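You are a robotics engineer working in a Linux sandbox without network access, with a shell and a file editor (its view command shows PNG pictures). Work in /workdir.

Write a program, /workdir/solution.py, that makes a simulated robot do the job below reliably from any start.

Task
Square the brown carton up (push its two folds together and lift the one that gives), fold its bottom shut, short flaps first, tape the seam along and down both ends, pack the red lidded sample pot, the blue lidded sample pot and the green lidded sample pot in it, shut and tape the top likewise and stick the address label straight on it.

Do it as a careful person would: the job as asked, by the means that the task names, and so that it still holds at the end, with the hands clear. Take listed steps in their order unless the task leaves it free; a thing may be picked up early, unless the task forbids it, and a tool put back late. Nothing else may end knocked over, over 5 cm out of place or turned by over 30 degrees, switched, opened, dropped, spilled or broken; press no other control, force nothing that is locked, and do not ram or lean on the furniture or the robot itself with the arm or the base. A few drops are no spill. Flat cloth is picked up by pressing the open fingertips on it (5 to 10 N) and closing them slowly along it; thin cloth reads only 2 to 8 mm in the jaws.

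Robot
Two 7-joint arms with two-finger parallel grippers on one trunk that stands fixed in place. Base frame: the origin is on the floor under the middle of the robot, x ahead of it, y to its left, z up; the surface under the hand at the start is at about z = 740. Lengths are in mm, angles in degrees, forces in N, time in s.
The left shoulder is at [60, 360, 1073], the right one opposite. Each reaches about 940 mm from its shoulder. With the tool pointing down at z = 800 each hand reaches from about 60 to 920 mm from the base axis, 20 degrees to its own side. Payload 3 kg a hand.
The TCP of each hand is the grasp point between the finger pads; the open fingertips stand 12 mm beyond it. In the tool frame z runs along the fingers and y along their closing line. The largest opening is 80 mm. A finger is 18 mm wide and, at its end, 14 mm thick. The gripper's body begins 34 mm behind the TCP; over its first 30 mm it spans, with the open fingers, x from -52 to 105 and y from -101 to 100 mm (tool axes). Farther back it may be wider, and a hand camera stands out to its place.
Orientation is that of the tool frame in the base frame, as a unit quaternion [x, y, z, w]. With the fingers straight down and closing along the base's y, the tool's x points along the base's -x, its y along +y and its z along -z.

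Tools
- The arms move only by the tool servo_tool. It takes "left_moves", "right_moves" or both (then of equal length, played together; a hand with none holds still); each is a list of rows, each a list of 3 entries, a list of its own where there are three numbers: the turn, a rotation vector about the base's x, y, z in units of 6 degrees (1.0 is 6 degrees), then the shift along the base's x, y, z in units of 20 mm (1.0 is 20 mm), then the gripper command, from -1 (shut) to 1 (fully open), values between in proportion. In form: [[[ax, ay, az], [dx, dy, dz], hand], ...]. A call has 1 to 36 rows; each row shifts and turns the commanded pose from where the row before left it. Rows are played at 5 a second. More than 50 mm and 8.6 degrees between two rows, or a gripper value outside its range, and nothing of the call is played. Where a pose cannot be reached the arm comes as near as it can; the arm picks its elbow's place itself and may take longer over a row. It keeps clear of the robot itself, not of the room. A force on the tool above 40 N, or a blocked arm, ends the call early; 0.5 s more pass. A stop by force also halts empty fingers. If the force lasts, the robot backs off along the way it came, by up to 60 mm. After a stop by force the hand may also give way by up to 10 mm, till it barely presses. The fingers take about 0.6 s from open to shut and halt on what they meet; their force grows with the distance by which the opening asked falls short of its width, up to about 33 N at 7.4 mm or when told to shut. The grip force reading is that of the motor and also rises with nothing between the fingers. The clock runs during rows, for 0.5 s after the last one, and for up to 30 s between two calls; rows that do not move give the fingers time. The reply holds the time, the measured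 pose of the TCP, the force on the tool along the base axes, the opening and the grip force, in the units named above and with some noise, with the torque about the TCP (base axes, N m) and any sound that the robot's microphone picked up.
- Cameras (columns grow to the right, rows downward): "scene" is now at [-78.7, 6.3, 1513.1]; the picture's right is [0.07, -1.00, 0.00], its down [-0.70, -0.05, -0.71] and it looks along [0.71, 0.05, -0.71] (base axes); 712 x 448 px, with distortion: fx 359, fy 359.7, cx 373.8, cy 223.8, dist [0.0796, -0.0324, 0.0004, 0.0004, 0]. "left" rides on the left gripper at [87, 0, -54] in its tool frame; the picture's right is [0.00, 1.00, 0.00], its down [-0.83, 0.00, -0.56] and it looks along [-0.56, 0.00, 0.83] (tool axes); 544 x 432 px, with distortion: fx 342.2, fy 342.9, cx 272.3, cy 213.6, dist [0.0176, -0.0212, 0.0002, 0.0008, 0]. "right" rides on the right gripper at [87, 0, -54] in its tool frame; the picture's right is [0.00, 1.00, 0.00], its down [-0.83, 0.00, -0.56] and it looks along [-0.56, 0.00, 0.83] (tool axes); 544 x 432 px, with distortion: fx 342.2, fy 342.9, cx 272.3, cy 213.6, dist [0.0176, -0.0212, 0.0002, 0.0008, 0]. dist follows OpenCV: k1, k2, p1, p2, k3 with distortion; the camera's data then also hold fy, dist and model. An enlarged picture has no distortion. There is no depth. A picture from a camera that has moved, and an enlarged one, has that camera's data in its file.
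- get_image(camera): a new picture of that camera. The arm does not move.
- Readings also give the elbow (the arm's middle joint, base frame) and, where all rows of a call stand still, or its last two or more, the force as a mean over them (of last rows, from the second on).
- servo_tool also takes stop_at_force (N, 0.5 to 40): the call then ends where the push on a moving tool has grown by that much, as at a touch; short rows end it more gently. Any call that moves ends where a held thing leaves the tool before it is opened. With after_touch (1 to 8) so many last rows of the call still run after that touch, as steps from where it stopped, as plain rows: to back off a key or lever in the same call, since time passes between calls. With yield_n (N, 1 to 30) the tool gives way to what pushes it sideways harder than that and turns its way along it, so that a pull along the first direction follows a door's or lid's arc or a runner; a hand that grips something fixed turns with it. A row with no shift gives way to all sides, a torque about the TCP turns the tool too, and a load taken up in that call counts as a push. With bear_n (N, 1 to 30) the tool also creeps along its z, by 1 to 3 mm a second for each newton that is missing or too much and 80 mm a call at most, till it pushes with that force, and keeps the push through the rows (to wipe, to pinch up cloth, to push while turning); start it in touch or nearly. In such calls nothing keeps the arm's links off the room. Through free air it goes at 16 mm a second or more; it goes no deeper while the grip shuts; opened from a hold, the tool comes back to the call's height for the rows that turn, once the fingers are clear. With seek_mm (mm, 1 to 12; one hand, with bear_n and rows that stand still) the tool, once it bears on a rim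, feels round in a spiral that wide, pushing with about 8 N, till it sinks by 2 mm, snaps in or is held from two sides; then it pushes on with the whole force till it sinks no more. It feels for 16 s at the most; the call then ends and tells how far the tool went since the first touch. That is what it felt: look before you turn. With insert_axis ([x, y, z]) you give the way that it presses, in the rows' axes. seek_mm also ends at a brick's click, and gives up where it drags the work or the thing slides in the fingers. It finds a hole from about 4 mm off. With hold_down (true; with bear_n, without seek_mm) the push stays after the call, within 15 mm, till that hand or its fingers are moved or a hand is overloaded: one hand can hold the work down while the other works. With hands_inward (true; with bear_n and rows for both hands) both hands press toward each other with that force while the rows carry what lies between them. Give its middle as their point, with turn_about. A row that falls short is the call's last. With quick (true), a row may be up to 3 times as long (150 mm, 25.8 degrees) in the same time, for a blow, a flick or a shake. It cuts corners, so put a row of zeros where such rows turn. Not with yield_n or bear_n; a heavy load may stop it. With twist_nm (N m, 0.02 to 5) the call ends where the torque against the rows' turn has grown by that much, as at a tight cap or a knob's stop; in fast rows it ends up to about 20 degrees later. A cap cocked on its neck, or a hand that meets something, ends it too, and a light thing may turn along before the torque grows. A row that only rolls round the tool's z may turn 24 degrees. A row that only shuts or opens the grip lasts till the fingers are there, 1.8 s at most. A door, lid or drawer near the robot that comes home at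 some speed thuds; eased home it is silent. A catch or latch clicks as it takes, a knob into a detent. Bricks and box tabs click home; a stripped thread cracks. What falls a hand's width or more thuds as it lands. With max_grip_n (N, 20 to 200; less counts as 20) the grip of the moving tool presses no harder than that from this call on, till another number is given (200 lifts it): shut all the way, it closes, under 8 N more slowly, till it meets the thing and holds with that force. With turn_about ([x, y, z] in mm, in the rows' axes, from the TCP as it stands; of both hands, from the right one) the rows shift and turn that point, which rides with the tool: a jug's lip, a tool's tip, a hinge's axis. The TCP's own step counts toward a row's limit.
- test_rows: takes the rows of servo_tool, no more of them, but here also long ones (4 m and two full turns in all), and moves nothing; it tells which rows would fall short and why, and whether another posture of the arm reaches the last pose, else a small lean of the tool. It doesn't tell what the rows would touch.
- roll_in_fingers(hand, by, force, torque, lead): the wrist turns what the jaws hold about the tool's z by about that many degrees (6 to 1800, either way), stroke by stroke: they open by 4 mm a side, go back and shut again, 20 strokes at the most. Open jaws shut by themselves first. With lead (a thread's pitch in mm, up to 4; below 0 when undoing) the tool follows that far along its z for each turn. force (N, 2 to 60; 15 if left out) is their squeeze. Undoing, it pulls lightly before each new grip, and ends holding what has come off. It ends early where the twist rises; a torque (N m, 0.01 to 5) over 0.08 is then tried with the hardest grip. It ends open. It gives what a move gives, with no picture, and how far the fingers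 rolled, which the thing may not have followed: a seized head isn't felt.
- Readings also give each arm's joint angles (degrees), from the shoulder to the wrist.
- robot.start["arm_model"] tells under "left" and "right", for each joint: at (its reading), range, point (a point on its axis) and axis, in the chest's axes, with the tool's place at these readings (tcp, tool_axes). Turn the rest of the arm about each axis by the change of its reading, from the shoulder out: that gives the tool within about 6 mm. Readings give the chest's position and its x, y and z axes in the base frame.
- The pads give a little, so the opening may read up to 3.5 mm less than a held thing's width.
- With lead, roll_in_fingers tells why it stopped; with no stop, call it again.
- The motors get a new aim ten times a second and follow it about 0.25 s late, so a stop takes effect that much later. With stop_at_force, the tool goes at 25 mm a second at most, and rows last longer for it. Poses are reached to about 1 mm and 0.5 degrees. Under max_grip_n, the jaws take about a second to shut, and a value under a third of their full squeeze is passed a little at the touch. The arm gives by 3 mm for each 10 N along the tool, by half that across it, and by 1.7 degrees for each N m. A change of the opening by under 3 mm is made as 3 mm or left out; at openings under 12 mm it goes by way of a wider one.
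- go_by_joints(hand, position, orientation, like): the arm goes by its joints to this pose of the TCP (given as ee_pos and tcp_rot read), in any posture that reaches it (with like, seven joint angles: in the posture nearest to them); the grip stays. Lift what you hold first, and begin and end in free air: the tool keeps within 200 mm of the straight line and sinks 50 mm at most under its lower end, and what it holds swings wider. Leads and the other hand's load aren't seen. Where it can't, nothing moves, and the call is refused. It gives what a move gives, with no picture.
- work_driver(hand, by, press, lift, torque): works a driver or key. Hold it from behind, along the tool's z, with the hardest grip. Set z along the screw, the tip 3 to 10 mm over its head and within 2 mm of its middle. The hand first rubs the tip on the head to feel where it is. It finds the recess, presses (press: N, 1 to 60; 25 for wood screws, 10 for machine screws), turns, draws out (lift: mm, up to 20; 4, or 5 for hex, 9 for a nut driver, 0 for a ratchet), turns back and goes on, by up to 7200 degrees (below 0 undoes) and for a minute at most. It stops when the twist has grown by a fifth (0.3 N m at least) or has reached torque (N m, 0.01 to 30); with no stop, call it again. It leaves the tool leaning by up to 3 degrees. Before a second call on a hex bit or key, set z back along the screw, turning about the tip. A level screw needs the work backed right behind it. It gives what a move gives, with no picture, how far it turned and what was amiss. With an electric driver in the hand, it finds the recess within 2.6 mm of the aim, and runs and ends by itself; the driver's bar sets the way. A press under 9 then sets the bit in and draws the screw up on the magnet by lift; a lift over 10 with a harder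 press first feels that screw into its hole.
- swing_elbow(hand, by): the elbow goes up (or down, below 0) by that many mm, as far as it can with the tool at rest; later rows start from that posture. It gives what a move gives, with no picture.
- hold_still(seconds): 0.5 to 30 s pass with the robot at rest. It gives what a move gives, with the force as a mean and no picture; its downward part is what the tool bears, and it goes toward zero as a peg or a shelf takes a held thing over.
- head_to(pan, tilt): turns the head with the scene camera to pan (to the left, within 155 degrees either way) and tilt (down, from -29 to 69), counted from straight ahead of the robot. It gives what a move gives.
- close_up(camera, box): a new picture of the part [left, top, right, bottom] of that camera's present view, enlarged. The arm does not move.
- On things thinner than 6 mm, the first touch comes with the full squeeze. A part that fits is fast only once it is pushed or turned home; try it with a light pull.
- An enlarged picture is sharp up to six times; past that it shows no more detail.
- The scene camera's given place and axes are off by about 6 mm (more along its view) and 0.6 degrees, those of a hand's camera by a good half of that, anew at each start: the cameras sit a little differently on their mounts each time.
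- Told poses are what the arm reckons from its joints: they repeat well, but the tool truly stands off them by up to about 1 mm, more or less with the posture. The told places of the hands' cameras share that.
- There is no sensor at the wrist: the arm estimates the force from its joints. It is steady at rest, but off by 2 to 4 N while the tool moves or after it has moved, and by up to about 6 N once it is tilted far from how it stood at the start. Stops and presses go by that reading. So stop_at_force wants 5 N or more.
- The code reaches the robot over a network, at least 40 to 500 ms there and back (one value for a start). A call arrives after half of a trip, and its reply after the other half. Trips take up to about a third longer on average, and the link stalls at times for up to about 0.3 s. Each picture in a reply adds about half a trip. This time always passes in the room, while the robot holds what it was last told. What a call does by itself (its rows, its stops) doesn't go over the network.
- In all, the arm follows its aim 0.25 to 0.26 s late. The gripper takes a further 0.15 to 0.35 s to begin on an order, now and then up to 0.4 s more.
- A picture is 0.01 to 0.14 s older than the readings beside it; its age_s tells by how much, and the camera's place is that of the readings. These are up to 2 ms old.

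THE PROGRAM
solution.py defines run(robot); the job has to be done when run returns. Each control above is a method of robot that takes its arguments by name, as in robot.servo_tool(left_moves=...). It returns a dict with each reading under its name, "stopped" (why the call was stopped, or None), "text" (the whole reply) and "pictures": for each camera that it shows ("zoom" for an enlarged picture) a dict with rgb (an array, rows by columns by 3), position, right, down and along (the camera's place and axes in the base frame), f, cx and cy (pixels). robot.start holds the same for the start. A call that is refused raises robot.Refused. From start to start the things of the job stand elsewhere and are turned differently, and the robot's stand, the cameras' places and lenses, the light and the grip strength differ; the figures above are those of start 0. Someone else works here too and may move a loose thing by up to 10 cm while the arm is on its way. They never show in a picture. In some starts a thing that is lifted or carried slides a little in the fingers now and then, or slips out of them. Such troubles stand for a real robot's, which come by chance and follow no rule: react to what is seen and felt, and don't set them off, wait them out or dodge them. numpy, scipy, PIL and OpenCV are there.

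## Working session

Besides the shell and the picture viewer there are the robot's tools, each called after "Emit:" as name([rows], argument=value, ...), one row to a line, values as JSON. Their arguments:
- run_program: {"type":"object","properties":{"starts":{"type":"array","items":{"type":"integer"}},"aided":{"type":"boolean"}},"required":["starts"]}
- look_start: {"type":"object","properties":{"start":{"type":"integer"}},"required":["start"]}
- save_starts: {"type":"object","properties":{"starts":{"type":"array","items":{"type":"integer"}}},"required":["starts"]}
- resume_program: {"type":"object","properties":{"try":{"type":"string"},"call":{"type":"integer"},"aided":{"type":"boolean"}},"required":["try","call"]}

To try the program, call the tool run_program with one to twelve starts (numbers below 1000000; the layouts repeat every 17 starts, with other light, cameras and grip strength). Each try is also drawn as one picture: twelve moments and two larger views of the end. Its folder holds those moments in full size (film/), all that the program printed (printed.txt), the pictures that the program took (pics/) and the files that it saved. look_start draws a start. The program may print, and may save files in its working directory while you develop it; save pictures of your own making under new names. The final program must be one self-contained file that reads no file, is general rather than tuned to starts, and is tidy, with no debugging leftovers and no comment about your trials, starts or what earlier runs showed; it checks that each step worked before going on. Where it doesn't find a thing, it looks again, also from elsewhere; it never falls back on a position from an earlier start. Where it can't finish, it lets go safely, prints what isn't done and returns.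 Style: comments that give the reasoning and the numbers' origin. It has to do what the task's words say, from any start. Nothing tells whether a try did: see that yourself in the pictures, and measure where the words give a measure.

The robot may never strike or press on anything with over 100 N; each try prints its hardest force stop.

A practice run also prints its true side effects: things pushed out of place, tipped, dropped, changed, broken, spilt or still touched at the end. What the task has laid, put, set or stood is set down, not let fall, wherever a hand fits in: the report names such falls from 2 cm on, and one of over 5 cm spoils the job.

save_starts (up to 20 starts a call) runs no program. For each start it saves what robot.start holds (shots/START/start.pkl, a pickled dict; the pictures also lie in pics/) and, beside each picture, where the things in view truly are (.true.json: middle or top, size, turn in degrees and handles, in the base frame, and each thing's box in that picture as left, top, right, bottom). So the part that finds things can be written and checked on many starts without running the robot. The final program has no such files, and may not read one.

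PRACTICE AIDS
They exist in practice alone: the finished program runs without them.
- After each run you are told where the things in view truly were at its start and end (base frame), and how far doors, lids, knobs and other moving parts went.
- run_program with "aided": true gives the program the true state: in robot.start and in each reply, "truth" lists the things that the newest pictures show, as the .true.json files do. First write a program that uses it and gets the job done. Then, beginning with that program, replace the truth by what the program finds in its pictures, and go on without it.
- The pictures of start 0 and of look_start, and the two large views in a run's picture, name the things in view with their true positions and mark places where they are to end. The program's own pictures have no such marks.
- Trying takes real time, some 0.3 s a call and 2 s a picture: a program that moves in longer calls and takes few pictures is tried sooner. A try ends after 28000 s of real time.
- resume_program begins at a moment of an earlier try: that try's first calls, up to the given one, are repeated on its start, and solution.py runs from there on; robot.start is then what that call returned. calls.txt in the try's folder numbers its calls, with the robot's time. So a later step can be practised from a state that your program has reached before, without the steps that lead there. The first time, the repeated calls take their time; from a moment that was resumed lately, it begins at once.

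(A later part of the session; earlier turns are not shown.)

```bash
cd /workdir && cat src/dev.py && cat exp.py | head -60 && ls
```

```text
# ======================= development harness =======================
import pickle, os, json, traceback, copy, dataclasses
np.set_printoptions(precision=1, suppress=True, linewidth=200)
CFG = json.load(open('/workdir/cfg.json'))
import builtins, warnings
warnings.simplefilter('ignore'); SAID = {}
def print(*a, **k):
    with open('log.txt', 'a') as f: builtins.print(*a, file=f)
    SAID[str(a[0])] = SAID.get(str(a[0]), 0) + 1
    if CFG.get('quiet') and SAID[str(a[0])] > 3: return
    if not CFG.get('quiet') or str(a[0]).startswith(('FAILED', 'Not ', 'Done', 'Trying', 'Stopped', 'The label', '!')): builtins.print(*a)
ORDER = []
class Proxy:
    def __init__(s, robot, n):
        s.r, s.n, s.start, s.T, s.shots, s.Refused = robot, n, robot.start, {}, [], robot.Refused; s.last = robot.start
    def __getattr__(s, name):
        if name.startswith('__'): raise AttributeError(name)
        f = getattr(s.r, name)
        def call(**k):
            n = int(CFG.get('trace', 0)); keys = [a for a in k if a.endswith('_moves')]
            if not n or name != 'servo_tool': return call1(**k)
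            line = [x.lineno for x in traceback.extract_stack() if x.name not in ('move', 'both', 'call', 'nudge', 'roll', '_', '<lambda>')][-1]
            if not CFG.get('l0', 0) <= line <= CFG.get('l1', 1e9): return call1(**k)
            said = []
            for i in range(0, len(k[keys[0]]), n):
                r = call1(**{a: (v[i:i + n] if a in keys else v) for a, v in k.items()})
                ang = ''
                if CFG.get('pics'):
                    s.T = {}; s.close_up(camera='scene', box=[280, 130, 520, 280])
                    ang = ' '.join('%s=%.0f' % (''.join(w[0] for w in a.split()), x['now']) for a, x in sorted(s.T.items()) if 'now' in x and (abs(x['now']) > 2.5) and a != 'back wall') + ' ' + str([s.T.get('brown carton', {}).get(a) for a in ('centre', 'yaw', 'tilt')])
                print('    @%d.%d' % (line, i + n), *['%s%s F%s' % (h[0], np.round(r[h + '_ee_pos']).astype(int), np.round(r[h + '_force']).astype(int)) for h in SIDE], r['right_finger_gap'], ang, r['right_wrist_torque'][1], *[l[7:] for l in r['text'].split('\n') if l.startswith('heard:')])
                if JOB[0] and r is not None: said += [l for l in r['text'].split('\n') if l.startswith('heard:')]
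                if r['stopped'] or 'short by' in r['text']: break
            r = dict(r); r['text'] = '\n'.join([l for l in r['text'].split('\n') if not l.startswith('heard:')] + said)
            return r
        def call1(**k):
            r = f(**k); s.n += 1
            where = [(x.name, x.lineno) for x in traceback.extract_stack() if x.name not in ('move', 'both', 'call', 'call1', 'nudge', 'roll', '_', '<lambda>')][-1]
            if r.get('stopped') and not k.get('stop_at_force') == 6: print('! STOP', s.n, where, r['stopped'][:70], *[r[h + x] for h in SIDE for x in ('_ee_pos', '_force', '_wrist_torque', '_joint angles', '_elbow')])
            if 'short by' in r['text']: print('! SHORT', s.n, where, [l[-120:] for l in r['text'].split('\n') if 'short by' in l], r['left_joint angles'], r['right_joint angles'])
            if name == 'go_by_joints': print('   joints', k['hand'], s.last[k['hand'] + '_joint angles'], '->', r[k['hand'] + '_joint angles'], 'off', np.array(r[k['hand'] + '_ee_pos']) - k['position'], '%.1fs' % (r['time'] - s.last['time']), r['text'][:150].replace('\n', '|') if CFG.get('joints') else '')
            for l in r['text'].split('\n'):
                if l.startswith('heard:') and set(l[6:].replace(',', ' ').split()) - {'rip'}: print('!   heard' if 'thud' in l or 'crack' in l else '   heard', s.n, where, l[6:])
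            if 'left_force' in r:
                s.last = r
                for h in SIDE:
                    j = r[h + '_joint angles']
                    if CFG.get('jl') and h == 'left' and name in ('servo_tool', 'go_by_joints') and j != s.__dict__.get('jl') and ('left_moves' in k or 'like' in k): s.__dict__['jl'] = j; print('   J', where[1], np.round(j).astype(int).tolist())
                    if max(abs(j[0]), abs(j[2]), abs(j[4])) > 155 or abs(j[1]) > 93 or j[5] < -25 or not -200 < j[6] < 114: print('   near limit', where, h, j)
            if r.get('truth'):
                t = r['truth']; t = t['things'] if isinstance(t, dict) else t
                s.T.update({x['name'].replace('brown carton ', ''): x for x in t})
            for cam in r.get('pictures') or {}: s.shots.append(len(ORDER)); ORDER.append(cam); pickle.dump(ORDER, open('order.pkl', 'wb'))
            if 'left_force' in r:
                for h in SIDE: s.fmax[h] = max(s.fmax[h], np.linalg.norm(r[h + '_force']))
                if CFG.get('forces') and name == 'servo_tool' and CFG.get('l0', 0) <= where[1] <= CFG.get('l1', 1e9) and max(np.linalg.norm(r[h + '_force']) for h in SIDE) > CFG['forces']: print('    F', where, r['left_force'], r['right_force'], r['right_finger_gap'], np.round(r['right_ee_pos']), [l for l in r['text'].split('\n') if l.startswith('heard')], r['right_wrist_torque'], *([r['right_joint angles'], r['left_joint angles'], r['left_ee_pos'], r['left_wrist_torque']] if CFG.get('joints') else ()))
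                if CFG.get('shots') and name == 'servo_tool' and CFG.get('l0', 0) <= where[1] <= CFG.get('l1', 1e9):
                    c = JOB[0].eyes.scene.project(JOB[0].top_frame().point(CFG.get('sx', -110), 0, -10)); w = CFG['shots']
                    s.T = {}; s.close_up(camera='scene', box=[int(c[0] - w), int(c[1] - w * .75), int(c[0] + w), int(c[1] + w * .75)])
                    g = s.T.get('red tape gun')
                    if g: print('      gun', JOB[0].top_frame().local(vec(*g['centre'])), JOB[0].top_frame().local(vec(*g['handles'][0])), {k: v for k, v in g.items() if k not in ('centre', 'handles', 'name', 'box', 'size')})
            return r
        return call
def true_carton(T, guess):
    c = T['brown carton']
    if guess.rests_on == 'side':
        w = T.get('left wall') or T.get('right wall')
        yaw = c['yaw']
        if 'left wall' in T and 'right wall' in T:
            d = vec(*T['right wall']['centre']) - T['left wall']['centre']; yaw = np.degrees(np.arctan2(d[1], d[0]))
        return Carton(c['centre'][0], c['centre'][1], yaw, 'side', w['now'] if w else 180 - T['back wall']['now'])
    def pairs(a, b):
        out = [(vec(*T[a + ' %s flap' % e]['pivot']), vec(*T[b + ' %s flap' % e]['pivot'])) for e in ('top', 'bottom') if a + ' %s flap' % e in T and b + ' %s flap' % e in T]
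        wa = 'brown carton' if a == 'front' else a + ' wall'
        if wa in T and b + ' wall' in T: out.append((vec(*T[wa]['centre']), vec(*T[b + ' wall']['centre'])))
        return np.array(out).reshape(-1, 2, 3)
    L, W = pairs('left', 'right'), pairs('front', 'back')
    if guess.rests_on == 'end':
        m = (vec(*c['centre']) + T['back wall']['centre']) / 2 if 'back wall' in T else (vec(*T['left wall']['centre']) + T['right wall']['centre']) / 2
        ax = [T[k]['axis'] for k in T if k.startswith(('left ', 'right ')) and 'flap' in k][0]
        return Carton(m[0], m[1], nearest(np.degrees(np.arctan2(ax[1], ax[0])) - 90, 0, 180), 'end', **ALL_SHUT)
    m = np.concatenate([L, W]).mean((0, 1))
    ang = lambda d: np.degrees(np.arctan2(d[1], d[0]))
    yaw = nearest(ang((L[:, 1] - L[:, 0]).mean(0)), guess.yaw, 180) if len(L) else guess.yaw
    shear = nearest(ang((W[:, 1] - W[:, 0]).mean(0)) - yaw, 90, 180) if len(W) else guess.shear
    fl = [getattr(guess, n) for n in FLAPS]; R = rot(Z, yaw)
    for k, t in T.items():
        if 'flap' in k and t['pivot'][2] > 830:
            d = R.T @ (vec(*t['pivot']) - m)
            fl[(0 if d[0] > 0 else 1) if abs(d[0]) > abs(d[1]) else (2 if d[1] > 0 else 3)] = t['now']
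    return Carton(m[0], m[1], yaw, guess.rests_on, shear, *fl)
def true_of(t, T):
    try:
        if isinstance(t, Carton): return true_carton(T, t)
        if isinstance(t, Gun): g = T['red tape gun']; return Gun(*g['handles'][0][:2], g['yaw'])
        if isinstance(t, Pot): return replace(t, x=T[t.colour + ' lidded sample pot']['centre'][0], y=T[t.colour + ' lidded sample pot']['centre'][1])
        if isinstance(t, (Label, Feeder)): l = T['address label']; return replace(t, x=l['centre'][0], y=l['centre'][1], yaw=nearest(l['yaw'] + 90, t.yaw, 180))
    except Exception: return None
def show(t):
    if t is None: return 'None'
    names = ('x', 'y', 'yaw') + ((('shear',) + (FLAPS if t.rests_on in CREASE_Z else ())) if isinstance(t, Carton) else ())
    s = '%s %s' % (getattr(t, 'rests_on', getattr(t, 'name', 'held')), np.array([getattr(t, n) for n in names]))
    u = true_of(t, JOB[0].arms.robot.T)
    if u:
        e = np.array([getattr(t, n) - getattr(u, n) for n in names]); s += ' err %s' % e
        if abs(e[:4]).max() > 6 or abs(e).max() > 12: s += ' <<<'
    return ' '.join(s.split())
GUN = [0]; LOOKS = []; STAGE = ['']; JOB = [None]
def wrap(cls, name):
    def deco(f):
        old = getattr(cls, name); setattr(cls, name, lambda s, *a, **k: f(old, s, *a, **k))
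    return deco
def caller(): return [x.name for x in traceback.extract_stack() if x.name not in ('<lambda>', '_', 'caller', 'take')][-3:]
@wrap(Eyes, 'take')
def _(old, s, *a, **k):
    r = s.arms.robot; r.shots = []; who = caller()
    if not (who[-1] in ('look', 'survey') and LOOKS and LOOKS[-1]['n'] >= r.n - 1 and LOOKS[-1]['who'] == who): r.T = {}
    v = old(s, *a, **k)
    LOOKS.append(dict(kind=k.pop('kind', who[-1]), who=who, n=r.n, stage=STAGE[0], read={k: v for k, v in s.arms.read.items() if k not in ('pictures', 'truth', 'arm_model')}, shots=r.shots, T=copy.deepcopy(r.T), mounts=s.mounts.copy(), known=s.known.copy(), carton=JOB[0].carton and JOB[0].carton.__dict__, expected=JOB[0].expected and JOB[0].expected.__dict__))
    pickle.dump(LOOKS, open('looks.pkl', 'wb')); return v
@wrap(Eyes, 'refine')
def _(old, s, *a, **k):
    o = old(s, *a, **k); s.shares = o[1]; s.seen = o[0]; return o
@wrap(Eyes, 'find')
def _(old, s, guesses, views, reach=36, turn=12, fixed=()):
    o = old(s, guesses, views, reach, turn, fixed); t = s.seen[0]
    if not o or not isinstance(t, Carton): print('   find' if o else '! not found', caller()[-1], show(t), 'q %.2f best %.2f' % (s.shares[0], max(fitness(t.solids(), [v], 3, fixed)[0, 0] for v in views)))
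    return o
@wrap(Eyes, 'still_there')
def _(old, s, *a, **k):
    o = old(s, *a, **k); print('   still' if o else '! gone', show(s.seen[0]), 'q %.2f d %.1f' % (s.shares[0], s.seen[0].apart(a[0]))); return o
@wrap(Eyes, 'in_hand')
def _(old, s, *a, **k):
    o = old(s, *a, **k)
    if o and isinstance(o.thing, Gun): o = replace(o, x=o.x + CFG.get('gunx', 0))
    print('   in hand' if o else '! not in hand', show(o or s.seen[0]), 'q %.2f' % s.shares[0]); return o
@wrap(Job, 'inspect_gun')
def _(old, s):
    o = old(s); print('!   roller moved' if o > 7 else '    roller moved', '%.1f' % o); return o
@wrap(Job, 'look')
def _(old, s, *a, **k):
    o = old(s, *a, **k); t = show(o); print('!  look' if '<<<' in t else '   look', caller()[-1], t, 'q %.2f' % s.eyes.shares[0]); return o
def snap(job, kind):
    a = job.arms; job.eyes.take(['right']); LOOKS[-1]['kind'] = kind
    T = a.robot.T; R, p = a.attitude('right'), a.place('right')
    if kind.startswith('gun') and 'red tape gun' in T:
        g = T['red tape gun']; h, c = R.T @ (vec(*g['handles'][0]) - p), R.T @ (vec(*g['centre']) - p); d = h - c; yaw = -np.degrees(np.arctan2(d[2], d[0])); t = h - rot(Y, yaw) @ vec(GUN_GRIP, 0, -2); v = vec(t[0], t[2], yaw)
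        ch = abs(v - GUN[0]).max() if kind != 'gun lifted' else abs(v).max() - 1; GUN[0] = v
        print('!   slid' if ch > 2.2 or abs(h[1]) > 3 else '   ', kind, v, 'y %.0f' % h[1], a.gap('right'), 'FL', a.force('left'), T.get('brown carton', {}).get('centre'))
    if kind.startswith('pot'):
        for n, t in T.items():
            if 'pot' in n and t['centre'][2] > 880: v = R.T @ (vec(*t['centre']) - p); print('!   slid' if abs(v - (-6.5, 0, 22)).max() > 4 else '   ', kind, v, t.get('tilt'), a.gap('right'))
Job.snap = snap
@wrap(Arms, 'move')
def _(old, s, *a, **k):
    o = old(s, *a, **k)
    lines = [x.lineno for x in traceback.extract_stack()]
    for key in [k for k in CFG if k.startswith('fail')]:
        if CFG[key] in lines: CFG[key] = -1; raise Failed('injected ' + key)
    return o
def pack_(x):
    if dataclasses.is_dataclass(x): return ('thing', type(x).__name__, x.__dict__)
    return {k: pack_(v) for k, v in x.items()} if isinstance(x, dict) else x
def unpack_(x):
    if isinstance(x, tuple) and x and isinstance(x[0], str) and x[0] == 'thing': return globals()[x[1]](**x[2])
    return {k: unpack_(v) for k, v in x.items()} if isinstance(x, dict) else x
if CFG.get('exp'): exec(open('/workdir/exp.py').read())
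def run(robot):
    st = pickle.load(open(CFG['state'], 'rb')) if CFG.get('state') else None
    p = Proxy(robot, st['n'] if st else 0); p.fmax = {h: 0 for h in SIDE}
    if st and 'left_ee_pos' not in p.start: p.start = st['read']
    job = JOB[0] = Job(p)
    if st:
        job.arms.aim = {h: Pose(*v) for h, v in st['aim'].items()}
        job.__dict__.update(unpack_(st['job'])); job.eyes.mounts[:], job.eyes.known = st['eyes']
    for i, (name, step) in enumerate(job.plan()):
        if st and i < st['i']: continue
        if i >= CFG.get('stop', 99): return
        if i:
            d = pack_({k: v for k, v in job.__dict__.items() if k not in ('arms', 'eyes', 'release', 'gun')})
            pickle.dump(dict(i=i, n=p.n, job=d, aim={h: tuple(v) for h, v in job.arms.aim.items()}, read={k: v for k, v in job.arms.read.items() if k not in ('pictures', 'truth')},
                             eyes=(job.eyes.mounts, job.eyes.known)), open('state%02d.pkl' % i, 'wb'))
        STAGE[0] = name; p.fmax = {h: 0 for h in SIDE}
        print('%d %s [call %d t%.0f]' % (i, name, p.n, job.arms.read.get('time', 0)))
        try: job.attempt(step, int(CFG.get('tries', 3)))
        except Exception as e:
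            print('FAILED', i, traceback.format_exc(limit=-3)[-900:] if not isinstance(e, Failed) else (e, [f.lineno for f in traceback.extract_tb(e.__traceback__)][1:]))
            p.get_image(camera='scene'); p.close_up(camera='scene', box=[280, 110, 520, 290]); return
        print('   fmax %.0f %.0f' % tuple(p.fmax.values()), job.arms.sounds or ''); job.arms.sounds.clear()
    print('Done.')
# Topples pots on purpose, then lets the program recover; records every pot search with the truth.
DATA = []; PICS = []; STATE = dict(on=False, want=None)
def true_pot(s, colour):
    s.arms.robot.T = {}; s.arms.robot.close_up(camera='scene', box=[330, 130, 650, 370]); return s.arms.robot.T.get(colour + ' lidded sample pot')
@wrap(Eyes, 'view')
def _(old, s, camera, picture):
    v = old(s, camera, picture); v.raw = (camera, picture, [tuple(b) for b in v.blocks]); return v
def record(kind, s, thing, views, reach, fixed, o):
    if isinstance(thing, Pot) and STATE['on']:
        t = s.arms.robot.T.get(thing.colour + ' lidded sample pot')
        DATA.append(dict(kind=kind, pot=thing.__dict__, pics=[v.raw for v in views], reach=reach, fixed=[tuple(b) for b in fixed], mounts=s.mounts.copy(), known=s.known, true=t, out=o.__dict__ if isinstance(o, Pot) else o))
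        pickle.dump(DATA, open('fallen.pkl', 'wb'))
@wrap(Eyes, 'find')
def _(old, s, guesses, views, reach=36, turn=12, fixed=()):
    o = old(s, guesses, views, reach, turn, fixed); len(guesses) == 1 and record("find", s, guesses[0], views, reach, fixed, o); return o
@wrap(Eyes, 'still_there')
def _(old, s, thing, views, fixed=()):
    o = old(s, thing, views, fixed); record('still', s, thing, views, 0, fixed, o); return o
@wrap(Job, 'right_pot')
def _(old, s, pot):
    STATE['log'].append('%d/%d' % (pot.tilt, pot.yaw)); return old(s, pot)
@wrap(Job, 'seek')
def _(old, s, *a):
    STATE.setdefault('log', []).append('seek'); return old(s, *a)
def put(s, x, y, R, height, gap=64):
    a = s.arms
    a.move(right=Pose(vec(x, y, CARRY_Z), R))
    a.move(right=Pose(vec(x, y, height + 25)), step=20); a.move(right=Pose(vec(x, y, height)), step=5)
    a.move(right=Pose(gap=gap))
    a.move(right=[Pose(vec(x, y, height + 25) - 25 * R[:, 2]), Pose(vec(x, y, CARRY_Z))], step=15)
def grab(s, g):
    a = s.arms; a.move(right=[Pose(vec(*g.p[:2], CARRY_Z), g.R, g.gap), shifted(g, 40 * Z)]); a.move(right=g, step=5); a.move(right=Pose(gap=0)); a.move(right=Pose(vec(*g.p[:2], CARRY_Z)), step=20)
def topple(s, colour, mode, rng):
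    name = colour + ' pot'; slot = POT_SLOTS[colour]; POT_SLOTS[colour] = slot[:-1] + (0,)
    s.take_pot(name); POT_SLOTS[colour] = slot; home = s.loose[name]
    x, y, _ = s.board.frame().point(-130, 65, 0); R = rot(Z, 70) @ rot(Y, -65) @ down(X)
    while True:
        px, py, _ = s.board.frame().point(rng.uniform(-135, 100), rng.choice([rng.uniform(0, 90), rng.uniform(0, 90), rng.uniform(143, 155)]), 0)
        ring = np.array([(px + 48 * cosd(k), py + 48 * sind(k), 760) for k in range(0, 360, 20)] + [(px, py, 760)])
        if not hidden(ring, vec(px, py, 9999), s.others(home)).any() and (s.board.bears(Thing(px, py)) or s.carton.rests_on != 'side'): break
    foot = BOARD_TOP if s.board.bears(Thing(px, py)) else TABLE
    if mode == 'drop':
        return put(s, px, py, rot(Z, 70) @ rot(Y, -rng.uniform(20, 65)) @ down(X), 900)
    put(s, x, y, R, BOARD_TOP + 45)
    t = true_pot(s, colour); lying = Pot(*t['centre'][:2], 250, colour, tilt=ON_SIDE)
    if mode == 'side':
        grab(s, s.pot_grip(lying)); put(s, px, py, rot(Z, rng.uniform(-165, 110)) @ DOWN, foot + 31)
        if rng.random() < .3:
            pass
    elif mode == 'back':
        grab(s, Pose(lying.frame(BOARD_TOP + 27).origin, down(rot(Z, 70) @ X), 64)); put(s, px, py, rot(Z, rng.uniform(-70, 15)) @ DOWN, foot + 30)
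    else:
        grab(s, Pose(lying.frame(BOARD_TOP + 27).point(-10, 0, 0), down(rot(Z, 70) @ X), 64)); put(s, x, y, R, BOARD_TOP + 45)
        t = true_pot(s, colour); grab(s, Pose(vec(*t['centre'][:2], BOARD_TOP + POT_GRIP), down(-Y), 60)); put(s, px, py, down(-Y), foot + POT_GRIP + 2)
def trial(s, colour, mode, rng):
    STATE['on'] = False; topple(s, colour, mode, rng); s.park('right'); t = true_pot(s, colour); STATE.update(on=True, log=[])
    return '! %s %s %s' % (colour, mode, t and (t['centre'], t.get('tilt')))
def experiment(s):
    s.park()
    rng = np.random.default_rng(int(abs(s.board.x * 1000)) % 9999)
card.py
cev.py
cev2.py
cfg.json
data.py
dry.py
e.py
edge.py
endpics.py
ex.py
exp.py
exp_fall.py
exp_head.py
exp_old.py
exp_prev.py
fdata.pkl
fdata.py
fev.py
fev2.py
fev3.py
fg.py
fit.py
fit2.py
fit3.py
fit4.py
fit5.py
flapchk.py
fres.pkl
ft.py
ft2.py
ftest.py
ftest2.py
kin.py
lay.py
lg
lib.py
lk.py
lk2.py
lm
ln
mk
mont.py
pics
room.py
room2.py
rp
runs
s2.py
scan.py
shots
solution.py
solution_v2.py
solution_v3.py
solution_v4.py
solution_v5.py
solution_v6.py
solution_v7.py
src
src_v1
src_v2
src_v4
src_v5
src_v6
src_v7
st.pkl
st.py
start0
sub.py
sv.py
sv2.py
sv3.py
sv4.py
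sv5.py
sv6.py
t1.py
t10.py
t11.py
t12.py
t2.py
t3.py
t4.py
t5.py
t6.py
t7.py
t8.py
t9.py
t_retake.py
tails.py
tapeboth.py
tapechk.py
tapeneg.py
tik.py
v
vars.txt
vis.py
```

```bash
cd /workdir && sed -n 600,900p src/c_job.py
```

```text
        arms.both(pose, [(start, 15 * cosd(start), 15 * sind(start))], step=15)
        arms.both(pose, steps(start, SHUT, 5))
        arms.move(right=pose(-1, SHUT, 0, -5), left=pose(1, SHUT), step=5)
        return 62

    def shut_in_turn(self):
        """The short top flaps spring half open: the right hand keeps both down till the left flap covers them."""
        arms, frame, left = self.arms, self.top_frame(), self.carton.left

        def keep(z, y=-48):
            return frame.tips((0, y, z + SHORT_CREASE - LONG_CREASE + CARD / 2), leaning(-1, 12, -Y), 80, x=FINGER)

        def flap(side, angle, off=0.0, up=0.0):
            return self.long_flap(side, angle, -30 if side > 0 else 62, off, up)

        arms.move(left=flap(1, left, 50, 190), right=keep(200, -130))
        arms.move(left=flap(1, left, 10, 40), right=keep(60))
        arms.move(left=flap(1, left, 10), right=keep(-4), step=6)
        arms.move(left=[flap(1, a) for a in steps(left, SHUT, 5)] + [flap(1, SHUT, 0, -6)])
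        arms.move(right=[keep(30, -58), keep(120, -110)], step=20)
        carton = self.look(replace(self.carton, far=SHUT, near=SHUT, left=SHUT), ['right'], ['right'])
        arms.move(right=[flap(-1, carton.right, 30, 150), flap(-1, carton.right, 10, 50)])
        arms.move(right=flap(-1, carton.right, 10), step=15)
        arms.move(right=[flap(-1, a) for a in steps(carton.right, SHUT, 5)] + [flap(-1, SHUT, 0, -5)])
        return -30

    def hold_seam(self, along):
        """The left hand leaves its flap and takes over both at the near end, which frees the right hand."""
        arms = self.arms

        def pose(y, z, gap):
            return self.top_frame().tips((-70, y, z + CARD / 2), rot(Y, -30) @ DOWN, gap, x=FINGER)

        arms.move(left=[self.long_flap(1, a, along) for a in (70, 50, 30)] + [self.long_flap(1, 20, along, 40, 70)])
        self.look(replace(self.carton, **{**ALL_SHUT, 'left': 40.0}), ['left'], ['left'])
        arms.move(left=[shifted(pose(150, 190, 80), 30 * X), pose(35, 110, 80)])
        arms.move(left=pose(35, 58, 80), step=20)
        arms.move(left=[pose(5, 38, 80), pose(0, 22, 60), pose(0, 5, 50), pose(0, -8, 50)], step=6)
        arms.move(right=self.long_flap(-1, SHUT, 62, 40, 60), step=15)
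        arms.nudge('right', vec(-30, -80, 80))
        carton = self.look(replace(self.carton, **ALL_SHUT), ['right'], ['left', 'right'])
        require(min(carton.left, carton.right) > 60, 'a long flap stayed open')     # it would spring back to 45

    def hold_side(self):
        """The left hand moves out of the gun's way, onto the left flap beside the tape."""
        arms, frame, start = self.arms, self.top_frame(), self.arms.aim['left']

        def pose(off, z):
            return frame.tips((0, 52 + off, z + CARD / 2), leaning(1, 45, Y), 80, x=FINGER)

        arms.move(left=shifted(start, 40 * Z), step=10)
        arms.move(left=[shifted(start, vec(0, 160, 80)), pose(70, 50), pose(0, 12)])
        arms.move(left=pose(0, -8), step=6)

    # ---- tape

    def seal(self):
        """Shuts the long flaps and tapes them. They hold if both edges of the strip are seen to lie level,
        since a flap that sprang open would take its edge up with it."""
        if not self.strip_laid:
            self.hold_seam(self.shut_in_turn() if self.carton.right < -20 else self.shut_together())
            self.tape()
        self.strip_laid = False
        carton = self.carton = replace(self.look(replace(self.carton, **ALL_SHUT)), **ALL_SHUT)
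        seam = Tape(carton.x, carton.y, carton.yaw, CREASE_Z[carton.rests_on] + CARD / 2)
        strip = self.eyes.find([seam], self.eyes.take(SIDE, carton.middle()), 0, 6)
        require(strip, 'the tape does not hold the flaps')
        aside = max(abs(seam.frame().local(strip.frame().point(end, 0, 0))[1]) for end in (-HALF_L, HALF_L))
        require(aside < TAPE_ASIDE, 'the tape lies beside the seam')
        print(f'The tape lies within {aside:.0f} mm of the seam.')

    def tape(self):
        """Tapes the seam while the left hand holds the carton, a second time if the first strip is in doubt."""
        arms, hold = self.arms, self.arms.aim['left']
        self.fetch_gun()
        arms.move(left=hold, right=self.gun_pose(115, 40, -10))
        arms.nudge('left', -np.clip((16 - arms.force('left')[2]) / STIFFNESS, 0, 4) * Z)
        require(arms.force('left')[2] > 10, 'the left hand does not hold the carton against the pull of the tape')
        for halfway in (self.hold_side, lambda: None):
            self.strip_laid = self.lay_strip(halfway)
            if self.inspect_gun() < TAPE_ASIDE and self.strip_laid:
                break
        else:
            raise Failed('the tape does not run along the seam from wall to wall in one piece')
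        self.return_gun()
        arms.nudge('left', vec(0, 20, 40), step=15)
        self.park()

    def gun_pose(self, x, z, lean, frame=None):
        """The roller's axle at x and z from the middle of the seam, the handle leaning toward the robot."""
        frame = frame or self.top_frame()
        gun = frame.R @ rot(-Y, lean) @ np.column_stack([-Z, X, -Y])
        return self.gun.correct(Pose(frame.point(x, 0, z + CARD / 2) - gun @ ROLLER, gun @ DOWN))

    def pick_gun(self):
        def grip_of(gun):
            rest = gun.frame(gun.foot + HANDLE_HEIGHT - 2)
            return Pose(rest.point(GUN_GRIP, 0, 0), rest.R @ DOWN, 44)

        self.park('right')
        # The head's weight twists the grip with 0.3 N m, nearly all that weak jaws hold: no jerk on top of it.
        self.pick('tape gun', grip_of, np.r_[np.cumsum(steps(4, 20, 2)), 170])
        return grip_of(self.homes['tape gun'])

    def fetch_gun(self):
        for _ in range(3):
            grip = self.pick_gun()
            self.gun, self.release = Held(0, 0, 0, self.loose['tape gun'], grip), self.return_gun
            self.arms.move(right=Pose(vec(650, grip.p[1] + 60, self.gun_pose(0, 40, 0).p[2])), step=20)
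            self.inspect_gun()
            if max(-self.gun.x, self.gun.y) < 10:       # else the pads are too far back, or half off the handle
                return
            self.return_gun()
        raise Failed('the tape gun does not stay in the fingers')

    def inspect_gun(self):
        """Held upright and to the right of the scene camera, where the hand does not hide it, the gun shows
        how it sits in the fingers. Returns how far its roller has slid across the seam since the last time."""
        aside = Frame((STATION_X, -145, self.top_frame().origin[2]), 0)
        self.arms.move(right=self.gun_pose(115, 40, -10, aside), step=20)
        before = replace(self.gun, hand=self.arms.aim['right'])
        views = self.eyes.take((), before.hand.p, 260)
        seen = self.eyes.in_hand(before, views, range(-66, 7, 6), range(-6, 25, 6))
        require(seen, 'the tape gun sits badly in the hand')
        self.gun, roller = seen, DOWN.T @ ROLLER
        return abs((seen.place_of(roller) - before.place_of(roller)) @ self.top_frame().R[:, 1])

    def return_gun(self):
        arms, high = self.arms, self.gun_pose(0, 70, 0).p[2]
        x, y, z = arms.aim['right'].p
        arms.move(right=[Pose(vec(x, y, max(z, high))), Pose(vec(min(x, 620), self.carton.y - 200, high))])
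        self.put_back('tape gun', self.gun.correct(self.gun.grip), 250)

    def tidy_gun(self):
        """Brings the gun to its place if it has slipped out on the way back there."""
        if 'tape gun' in self.homes:
            self.put_back('tape gun', self.pick_gun(), 170)
            self.park()
            require('tape gun' not in self.homes, 'the tape gun has slipped out again')

    def lower_gun(self, z):
        """Lowers the roller 10 mm behind the far wall. Nothing is in its way there unless the gun slides down
        in the fingers. Then the table catches it, if the carton is not raised on its flaps."""
        arms, path = self.arms, [self.gun_pose(126, 30, -5), self.gun_pose(126, z, -5)]
        # The force reading may be off by 6 N: three times that is a sure touch.
        if arms.move(right=path, step=20, turn=4, may_stop=True) or arms.force('right')[2] > 18:
            if arms.gap('right') > 10 and self.carton.rests_on == 'bottom':
                self.retake_gun()
            raise Failed('the tape gun does not hang free behind the carton')

    def retake_gun(self):
        """The gun stands on the table, held by the end of its handle, which is no grip to carry it by. The
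        fingers loosen by 2 mm a side, which keeps it upright, and slide down to 3 mm over their old place."""
        arms = self.arms
        self.gun = replace(self.gun, x=0, y=0, yaw=0)
        standing = self.gun_pose(126, TABLE + 14 - self.top_frame().origin[2], -5)
        arms.move(right=Pose(gap=Gun.width + 4))
        arms.move(right=standing, step=5, stop_at_force=12, may_stop=True)
        arms.move(right=Pose(gap=0))
        arms.move(right=self.gun_pose(126, 70, -5), step=20)
        self.inspect_gun()

    def lay_strip(self, halfway):
        """Rolls one strip up the far wall, along the seam and down the near wall, and pulls it off there.
        Returns whether it was heard to run off the roll (a rip every 30 mm) all the way and to part only then.

        The roller touches a wall with its axle at x = 116 and the top at z = 12.5; the tape takes from about
        5 N on. It ends about 8 mm short of the walls' middle, to keep off the tails of the other seam."""
        arms, tail = self.arms, -42

        def roll(*points, step=5):
            arms.sounds.clear()
            arms.move(right=[self.gun_pose(*point) for point in points], step=step, turn=4)
            return set(arms.sounds)

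        self.lower_gun(tail)
        free_force, free_torque = arms.force('right')[2], arms.torque('right')[1]
        # A push across the gun pries weak jaws open before the tape takes. It still grows as they are pried
        # further, so it deepens till the tape is heard. That needs a moment at rest, and the roller sinks by
        # a fifth of the way that the gun gives.
        x, far = 108, set()
        for z, deeper in ((tail, 24), (tail + 14, 12), (tail + 28, 6)):
            for x in range(x, x - deeper - 1, -6):
                if roll(*[(x, z + (112 - x) / 5, -5)] * 3):
                    break
            far.update(arms.sounds)
            require(far, 'the tape does not take on the far wall')
        # The jaws cannot force the roller over an edge, so it goes round through the air and draws the tape
        # after it. Held back at the far edge it would twist the wrist by -0.8 N m, against +0.4 on the top.
        top = roll((125, -10, -5), (124, 10, -15), (113, 19, -15), (101, 19, -15), (99, 8, -15), (87, 8, -15))
        require(arms.torque('right')[1] > free_torque - 0.2, 'the tape gun is caught at the far edge')
        # The push on the top, meant to be 9 N, tells better than a picture how far the gun juts from the hand.
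        missing = 9 - (arms.force('right')[2] - free_force)
        self.gun = replace(self.gun, x=self.gun.x + np.clip(missing / STIFFNESS, -4, 4))
        top |= roll((87, 8, -15), (30, 8, -10))
        halfway()
        top |= roll((-50, 8, 0), (-90, 8, 0), (-100, 9, 0))
        # On the near wall the gun lies level and pushes lengthwise: a push across it would add to the
        # leverage of its own weight and pry weak jaws open.
        top |= roll((-112, 13, 0), *np.linspace((-122, 6, 20), (-124, -10, 86), 12), step=10)
        for x in (-110, -107, -104):
            near = roll((-122, -10, 86), (x, -10, 86), (x, tail, 86))
            if near:
                break
        roll((-130, tail, 60), (-140, -26, 40), (-150, -10, 20), (-140, 50, 0), (-110, 70, 0), step=10)
        return far == top == near == {'rip'}

    # ---- pots

    def pack(self):
        """A pot that slips out over the carton lands in it, so a second try begins with a look inside."""
        inside = self.pots_inside() if 'red pot' in self.homes else set()
        self.park()
        for colour in POT_SLOTS:
            if f'{colour} pot' in self.loose and colour not in inside:
                self.pack_pot(colour)
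            self.loose.pop(f'{colour} pot', None)
        self.park('right')
        require(self.pots_inside() == set(POT_SLOTS), 'a pot is not in the carton')

    def pots_inside(self):
        """The colours of the lids in the carton. One counts from 150 square mm on, which is half of what the
        rim of a pot shows that has fallen on its head."""
        carton, spacing = self.look(self.carton), 3
        level = carton.frame(CARTON_FLOOR + POT_HEIGHT / 2)
        grid = product(*(steps(-size / 2, size / 2, spacing) for size in (LENGTH, WIDTH)))
        points = np.array([level.point(x, y, 0) for x, y in grid])
        return {colour for view in self.eyes.take(SIDE, carton.middle()) for colour in POT_SLOTS
                if view.in_hue(points[view.shows(points, carton.solids())], colour) * spacing ** 2 > 150}

    def pot_grip(self, pot):
        """A pot that stands is taken by its top, with the hand turned as little as lets the open fingers down
        beside it without touching other things. One that lies is taken by its lid, the camera on that side."""
        if pot.tilt == ON_SIDE:
            turn = nearest(pot.yaw - 180, 0, 360)
            if not -165 < turn < 110:       # past the wrist's range
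                turn = nearest(turn, 0, 180)
            return Pose(pot.solids()[0].centre + 5 * Z, rot(Z, turn) @ DOWN, 64)
        at = pot.frame(pot.foot + POT_GRIP).origin
        R = leaning(1, POT_SLOTS[pot.colour][-1] if pot.tilt == UPRIGHT else 0, -Y)
        tips = np.array(list(product((-13, 0, 13), (-47, -30, 30, 47), [TIP])))
        turns = sorted(range(-75, 76, 15), key=abs)
        others = self.others(pot)
        blocked = [hidden(at + tips @ (rot(Z, turn) @ R).T, at + 9999 * Z, others).sum() for turn in turns]
        return Pose(at, rot(Z, turns[np.argmin(blocked)]) @ R, 58)

    def take_pot(self, name):
        """Lifts a pot upright. One that has fallen over is set on its foot first."""
        for _ in range(5):
            self.arms.move(right=Pose(vec(*self.pot_grip(self.loose[name]).p[:2], CARRY_Z + 20), down(-Y)))
            pot = self.pick(name, self.pot_grip, [CARRY_Z - BOARD_TOP - POT_GRIP])
            if pot.tilt == UPRIGHT:
                return
            self.right_pot(pot)
        raise Failed(f'the {name} cannot be set on its foot')

    def right_pot(self, pot):
        """Tips a fallen pot by 65 degrees, the most that keeps the gripper off the board, and lets it settle:
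        from its lid onto its side, or from there onto its foot. If its lid points away from the camera it is
        only laid down the other way round. At the board's near left corner, the wrist clears the gun.
        The heights are those of the TCP when the pot's lowest rim just reaches the board."""
        (x, y, _), heading = self.board.frame().point(-130, 65, 0), 70
        if pot.tilt == ON_LID or self.pot_grip(pot).R[:, 0] @ pot.frame().R[:, 0] > 0:
            lean, height, tilt, yaw = 65, 43, ON_SIDE if pot.tilt == ON_LID else UPRIGHT, heading
        else:
            lean, height, tilt, yaw = 0, 30, ON_SIDE, heading + 180
        pose = Pose(vec(x, y, BOARD_TOP + height), rot(Z, heading) @ rot(Y, -lean) @ down(X), 64)
        self.loose[pot.name] = Pot(x, y, yaw, pot.colour, tilt=tilt)
        self.put_back(pot.name, pose, 190)

    def pack_pot(self, colour):
        """Takes a pot by its lid with leaning fingers and lowers it in tilted, till its foot is 7 mm over the
        floor: the gripper is too wide to go deeper into the carton."""
        arms, name, drop = self.arms, f'{colour} pot', 7
        x, y, heading, tilt, lean = POT_SLOTS[colour]
        R = leaning(1, lean, -Y)

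        def back_on_board():
            arms.move(right=Pose(vec(*arms.aim['right'].p[:2], CARRY_Z)))
            self.put_back(name, self.pot_grip(self.loose[name]), 190)

        self.take_pot(name)
        self.release = back_on_board
        if not self.eyes.still_there(self.carton, self.eyes.take((), self.carton.middle())):
            self.look(self.carton, ['left'])        # the gripper brushes the carton if a pot stands close to it
            self.park('left')
        frame, tilted = self.top_frame(), rot(Z, heading) @ rot(Y, tilt)
        foot = vec(x, y, drop + POT_RADIUS * abs(sind(tilt)))
        foot += rot(Z, heading) @ X * np.sign(tilt) * POT_RADIUS * (1 - cosd(tilt))
        at = frame.point(*(foot + tilted @ Z * POT_GRIP)) + (CARTON_FLOOR - frame.origin[2]) * Z
        arms.move(right=[Pose(vec(*at[:2], CARRY_Z), frame.R @ rot(Z, heading) @ R), Pose(R=frame.R @ tilted @ R)])
        arms.move(right=Pose(at + 25 * Z), step=20)
        arms.move(right=Pose(at), step=5)
        self.release = None
        arms.move(right=Pose(gap=60))
        arms.move(right=Pose(vec(*at[:2], CARRY_Z + 10)), step=20)

    # ---- label

    def dab(self, x, y, z):
        """The right hand's shut fingertips over the top, leaning away from the left hand."""
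```

```bash
cd /workdir && cat src/a_base.py; cat t_retake.py
```

```text
"""Squares a flat carton, tapes its bottom, packs three pots, tapes its top and labels it.

Lengths are in mm, angles in degrees, forces in N.
"""
from collections import namedtuple
from contextlib import suppress
from dataclasses import dataclass, replace
from functools import cached_property, lru_cache
from itertools import product

import cv2
import numpy as np
from scipy.spatial.transform import Rotation

X, Y, Z = np.eye(3)
SIDE = {'left': 1, 'right': -1}      # sign of y on each hand's own side

TABLE = 740.0
BOARD_TOP = TABLE + 8

# The carton, as measured: inside length and width, card thickness, flap height, and the distance
# of the flaps' creases from the middle of the walls (the short flaps fold in under the long ones).
LENGTH, WIDTH, CARD, FLAP = 200.0, 140.0, 3.5, 70.0
LONG_CREASE, SHORT_CREASE = 55.5, 51.75
HALF_L, HALF_W = (LENGTH + CARD) / 2, (WIDTH + CARD) / 2      # from the axis to the creases
CREASE_Z = {'flaps': TABLE + 71 + 2 * LONG_CREASE, 'bottom': TABLE + CARD / 2 + 2 * LONG_CREASE}
FLAT_LEFT, FLAT_RIGHT = -101.0, 241.0     # the flat carton's folds, from the middle of its lower wall

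POT_RADIUS, POT_HEIGHT = 24.0, 43.0
HANDLE_HEIGHT = 29.0                      # of the middle of the tape gun's handle where it lies
FEEDER_TOP = BOARD_TOP + 75
LABEL_LENGTH, LABEL_WIDTH, TAPE_WIDTH = 100.0, 76.0, 48.0

# The gripper: the fingertips stand TIP beyond the TCP and are 2 * FINGER wide and THICK thick.
TIP, FINGER, THICK = 12.5, 9.0, 14.0
CAMERA_AT = np.array([87.0, 0, -54])
STIFFNESS = 2.1         # N a millimetre, of a hand and the carton that it presses on


class Failed(Exception):
    """A step did not go as planned."""


class OutOfReach(Failed):
    """A joint came to its end on the way."""


def require(condition, trouble):
    if not condition:
        raise Failed(trouble)


# ---------------------------------------------------------------------------------------- geometry

def vec(*values):
    return np.array(values, float)


def unit(v):
    return np.asarray(v, float) / np.linalg.norm(v)


def cosd(angle):
    return np.cos(np.radians(angle))


def sind(angle):
    return np.sin(np.radians(angle))


def rot(axis, angle):
    return Rotation.from_rotvec(np.radians(angle) * axis).as_matrix()


def turn_of(R):
    """Rotation vector in degrees."""
    return np.degrees(Rotation.from_matrix(R).as_rotvec())


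def nearest(angle, wanted, period):
    """The angle, changed by whole periods to lie as near as it can to the wanted one."""
    return wanted + (angle - wanted + period / 2) % period - period / 2


def steps(first, last, step):
    return np.linspace(first, last, max(2, int(np.ceil(abs(last - first) / step)) + 1))


def down(camera):
    """Fingers straight down, with the hand camera (the tool's x) on the given level side."""
    return np.column_stack([camera, np.cross(-Z, camera), -Z])


def leaning(side, angle, camera):
    """As down(), with the wrist leaning to the left (side 1) or right (side -1)."""
    return rot(X, -side * angle) @ down(camera)


DOWN = down(-X)

# A waypoint of the TCP; what is left out stays as it was.
Pose = namedtuple('Pose', 'p R gap', defaults=(None, None, None))


class Frame:
    """Axes that stand on the table, turned by yaw about the vertical."""

    def __init__(self, origin, yaw):
        self.origin, self.R = np.asarray(origin, float), rot(Z, yaw)

    def point(self, x, y, z):
        return self.origin + self.R @ vec(x, y, z)

    def local(self, point):
        return self.R.T @ (point - self.origin)

    def tips(self, at, R, gap, x=0.0, y=0.0):
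        """The pose that brings the point (x, y) of the fingertips' plane to a place in this frame."""
        R = self.R @ R
        return Pose(self.point(*at) - R @ vec(x, y, TIP), R, gap)


def shifted(pose, by):
    return pose._replace(p=pose.p + by)


# -------------------------------------------------------------------------------------------- arms

class Arms:
    """Moves the hands through waypoints and keeps track of what they were last told."""

    def __init__(self, robot):
        self.robot = robot
        self.read = robot.start
        self.sounds = []
        self.aim = {hand: Pose(self.place(hand), self.attitude(hand), 80.0) for hand in SIDE}

    def place(self, hand):
        return np.array(self.read[hand + '_ee_pos'], float)

    def attitude(self, hand):
        return Rotation.from_quat(self.read[hand + '_tcp_rot']).as_matrix()

    def force(self, hand):
        return np.array(self.read[hand + '_force'], float)

    def torque(self, hand):
        return np.array(self.read[hand + '_wrist_torque'], float)

    def gap(self, hand):
        return self.read[hand + '_finger_gap']

    def call(self, tool, **arguments):
        self.read = getattr(self.robot, tool)(**arguments)
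        for line in self.read['text'].split('\n'):
            if line.startswith('heard:'):
                self.sounds += [sound.strip() for sound in line[6:].split(',')]
        return self.read

    def adopt(self, hand):
        """Takes the measured pose for the commanded one, as the robot does after a stop."""
        self.aim[hand] = Pose(self.place(hand), self.attitude(hand), self.aim[hand].gap)

    def reached(self, hand, pose, first, last):
        """How far the hand has come on a path: the value for which pose(value) is nearest to it."""
        return min(steps(first, last, 1), key=lambda value: np.linalg.norm(pose(value).p - self.place(hand)))

    def go_by_joints(self, hand, pose, like):
        """Takes the hand through free air to a pose, in the posture nearest to the given joint angles."""
        reply = self.call('go_by_joints', hand=hand, position=pose.p.tolist(), like=list(like),
                          orientation=Rotation.from_matrix(pose.R).as_quat().tolist())
        self.aim[hand] = pose._replace(gap=self.aim[hand].gap)
        if np.linalg.norm(self.place(hand) - pose.p) > 2.5:
            self.adopt(hand)
        require(not reply['stopped'], reply['stopped'])

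    def unwind(self, hand, limit):
        """Near the shoulder, the arm's first and third joints wind up against each other till one of
        them is at its end. Past the limit they are turned back, which needs free air round the hand."""
        joints = self.read[hand + '_joint angles']
        if max(abs(joints[0]), abs(joints[2])) > limit:
            self.go_by_joints(hand, self.aim[hand], [0, 0, 0, joints[3], 0, 60, joints[6]])

    def move(self, step=40, turn=8, may_stop=False, **arguments):
        """Plays left= and/or right= (a Pose or a list of them) in rows of at most step mm and turn
        degrees. Returns whether the robot stopped early, which is an error unless may_stop is set."""
        paths = {hand: arguments.pop(hand) for hand in SIDE if hand in arguments}
        paths = {hand: [path] if isinstance(path, Pose) else path for hand, path in paths.items()}
        aim, rows = dict(self.aim), {hand: [] for hand in paths}
        for index in range(max(map(len, paths.values()))):
            goals = {}
            for hand, path in paths.items():
                given = path[index] if index < len(path) else Pose()
                goals[hand] = Pose(*(old if new is None else new for old, new in zip(aim[hand], given)))
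            count = max(self._rows_needed(aim[hand], goals[hand], step, turn) for hand in paths)
            for hand in paths:
                rows[hand] += self._rows(aim[hand], goals[hand], count)
            aim.update(goals)
        for first in range(0, max(map(len, rows.values())), 36):
            batch = {hand + '_moves': rows[hand][first:first + 36] for hand in paths}
            reply = self.call('servo_tool', **batch, **arguments)
            short = 'short by' in reply['text']
            if reply['stopped'] or short:
                self.aim = aim
                for hand in SIDE if reply['stopped'] else paths:      # a stop also slackens the other hand
                    self.adopt(hand)
                if not reply['stopped']:
                    raise OutOfReach('a pose was out of reach')
                require(may_stop, reply['stopped'])
                return True
        self.aim = aim
        return False

    def both(self, pose, values, **arguments):
        """Moves both hands through pose(side, value) for each of the values."""
        paths = {hand: [pose(side, *np.atleast_1d(value)) for value in values] for hand, side in SIDE.items()}
        return self.move(**paths, **arguments)

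    def nudge(self, hand, by, **arguments):
        return self.move(**{hand: shifted(self.aim[hand], by)}, **arguments)

    @staticmethod
    def _rows_needed(start, goal, step, turn):
        angle = np.linalg.norm(turn_of(goal.R @ DOWN.T) - turn_of(start.R @ DOWN.T))
        return max(1, int(np.ceil(max(np.linalg.norm(goal.p - start.p) / step, angle / turn) - 1e-6)))

    @staticmethod
    def _rows(start, goal, count):
        # Attitudes are blended as turns away from DOWN, so the wrist always rolls through the middle
        # of its range and never the other way round into its stop.
        turns = np.linspace(turn_of(start.R @ DOWN.T), turn_of(goal.R @ DOWN.T), count + 1)
        attitudes = Rotation.from_rotvec(np.radians(turns))
        turns = np.degrees((attitudes[1:] * attitudes[:-1].inv()).as_rotvec())
        shift = (goal.p - start.p) / count
        return [[(turn / 6).tolist(), (shift / 20).tolist(), goal.gap / 40 - 1] for turn in turns]


def run(robot):
    np.set_printoptions(precision=1, suppress=True)
    job = Job(robot); a = job.arms
    a.aim['right'] = a.aim['right']._replace(gap=0); a.aim['left'] = a.aim['left']._replace(gap=50)
    job.carton = Carton(604.5, 6, 175, 'bottom', **ALL_SHUT)
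    gun = Gun(600, -361, -3); job.loose['tape gun'] = job.homes['tape gun'] = gun
    rest = gun.frame(gun.foot + HANDLE_HEIGHT - 2)
    job.gun = Held(0, 0, 0, gun, Pose(rest.point(GUN_GRIP, 0, 0), rest.R @ DOWN, 44))
    print(a.place('right'), a.force('right')); old = a.move
    def move(*k, **kw):
        o = old(*k, **kw); print(o, a.place('right'), a.force('right'), a.torque('right'), a.gap('right'), a.sounds, end=' ')
        r = robot.close_up(camera='scene', box=[320, 90, 480, 250]); t = r.get('truth') or []
        t = t['things'] if isinstance(t, dict) else t
        print([(x['centre'], x['handles'], x.get('tilt'), x['yaw']) for x in t if 'gun' in x['name']]); return o
    a.move = move
    job.retake_gun(); print(job.gun.x, job.gun.y, job.gun.yaw)
    a.move = old
    job.return_gun(); job.park(); robot.close_up(camera='scene', box=[280, 110, 560, 310])
```

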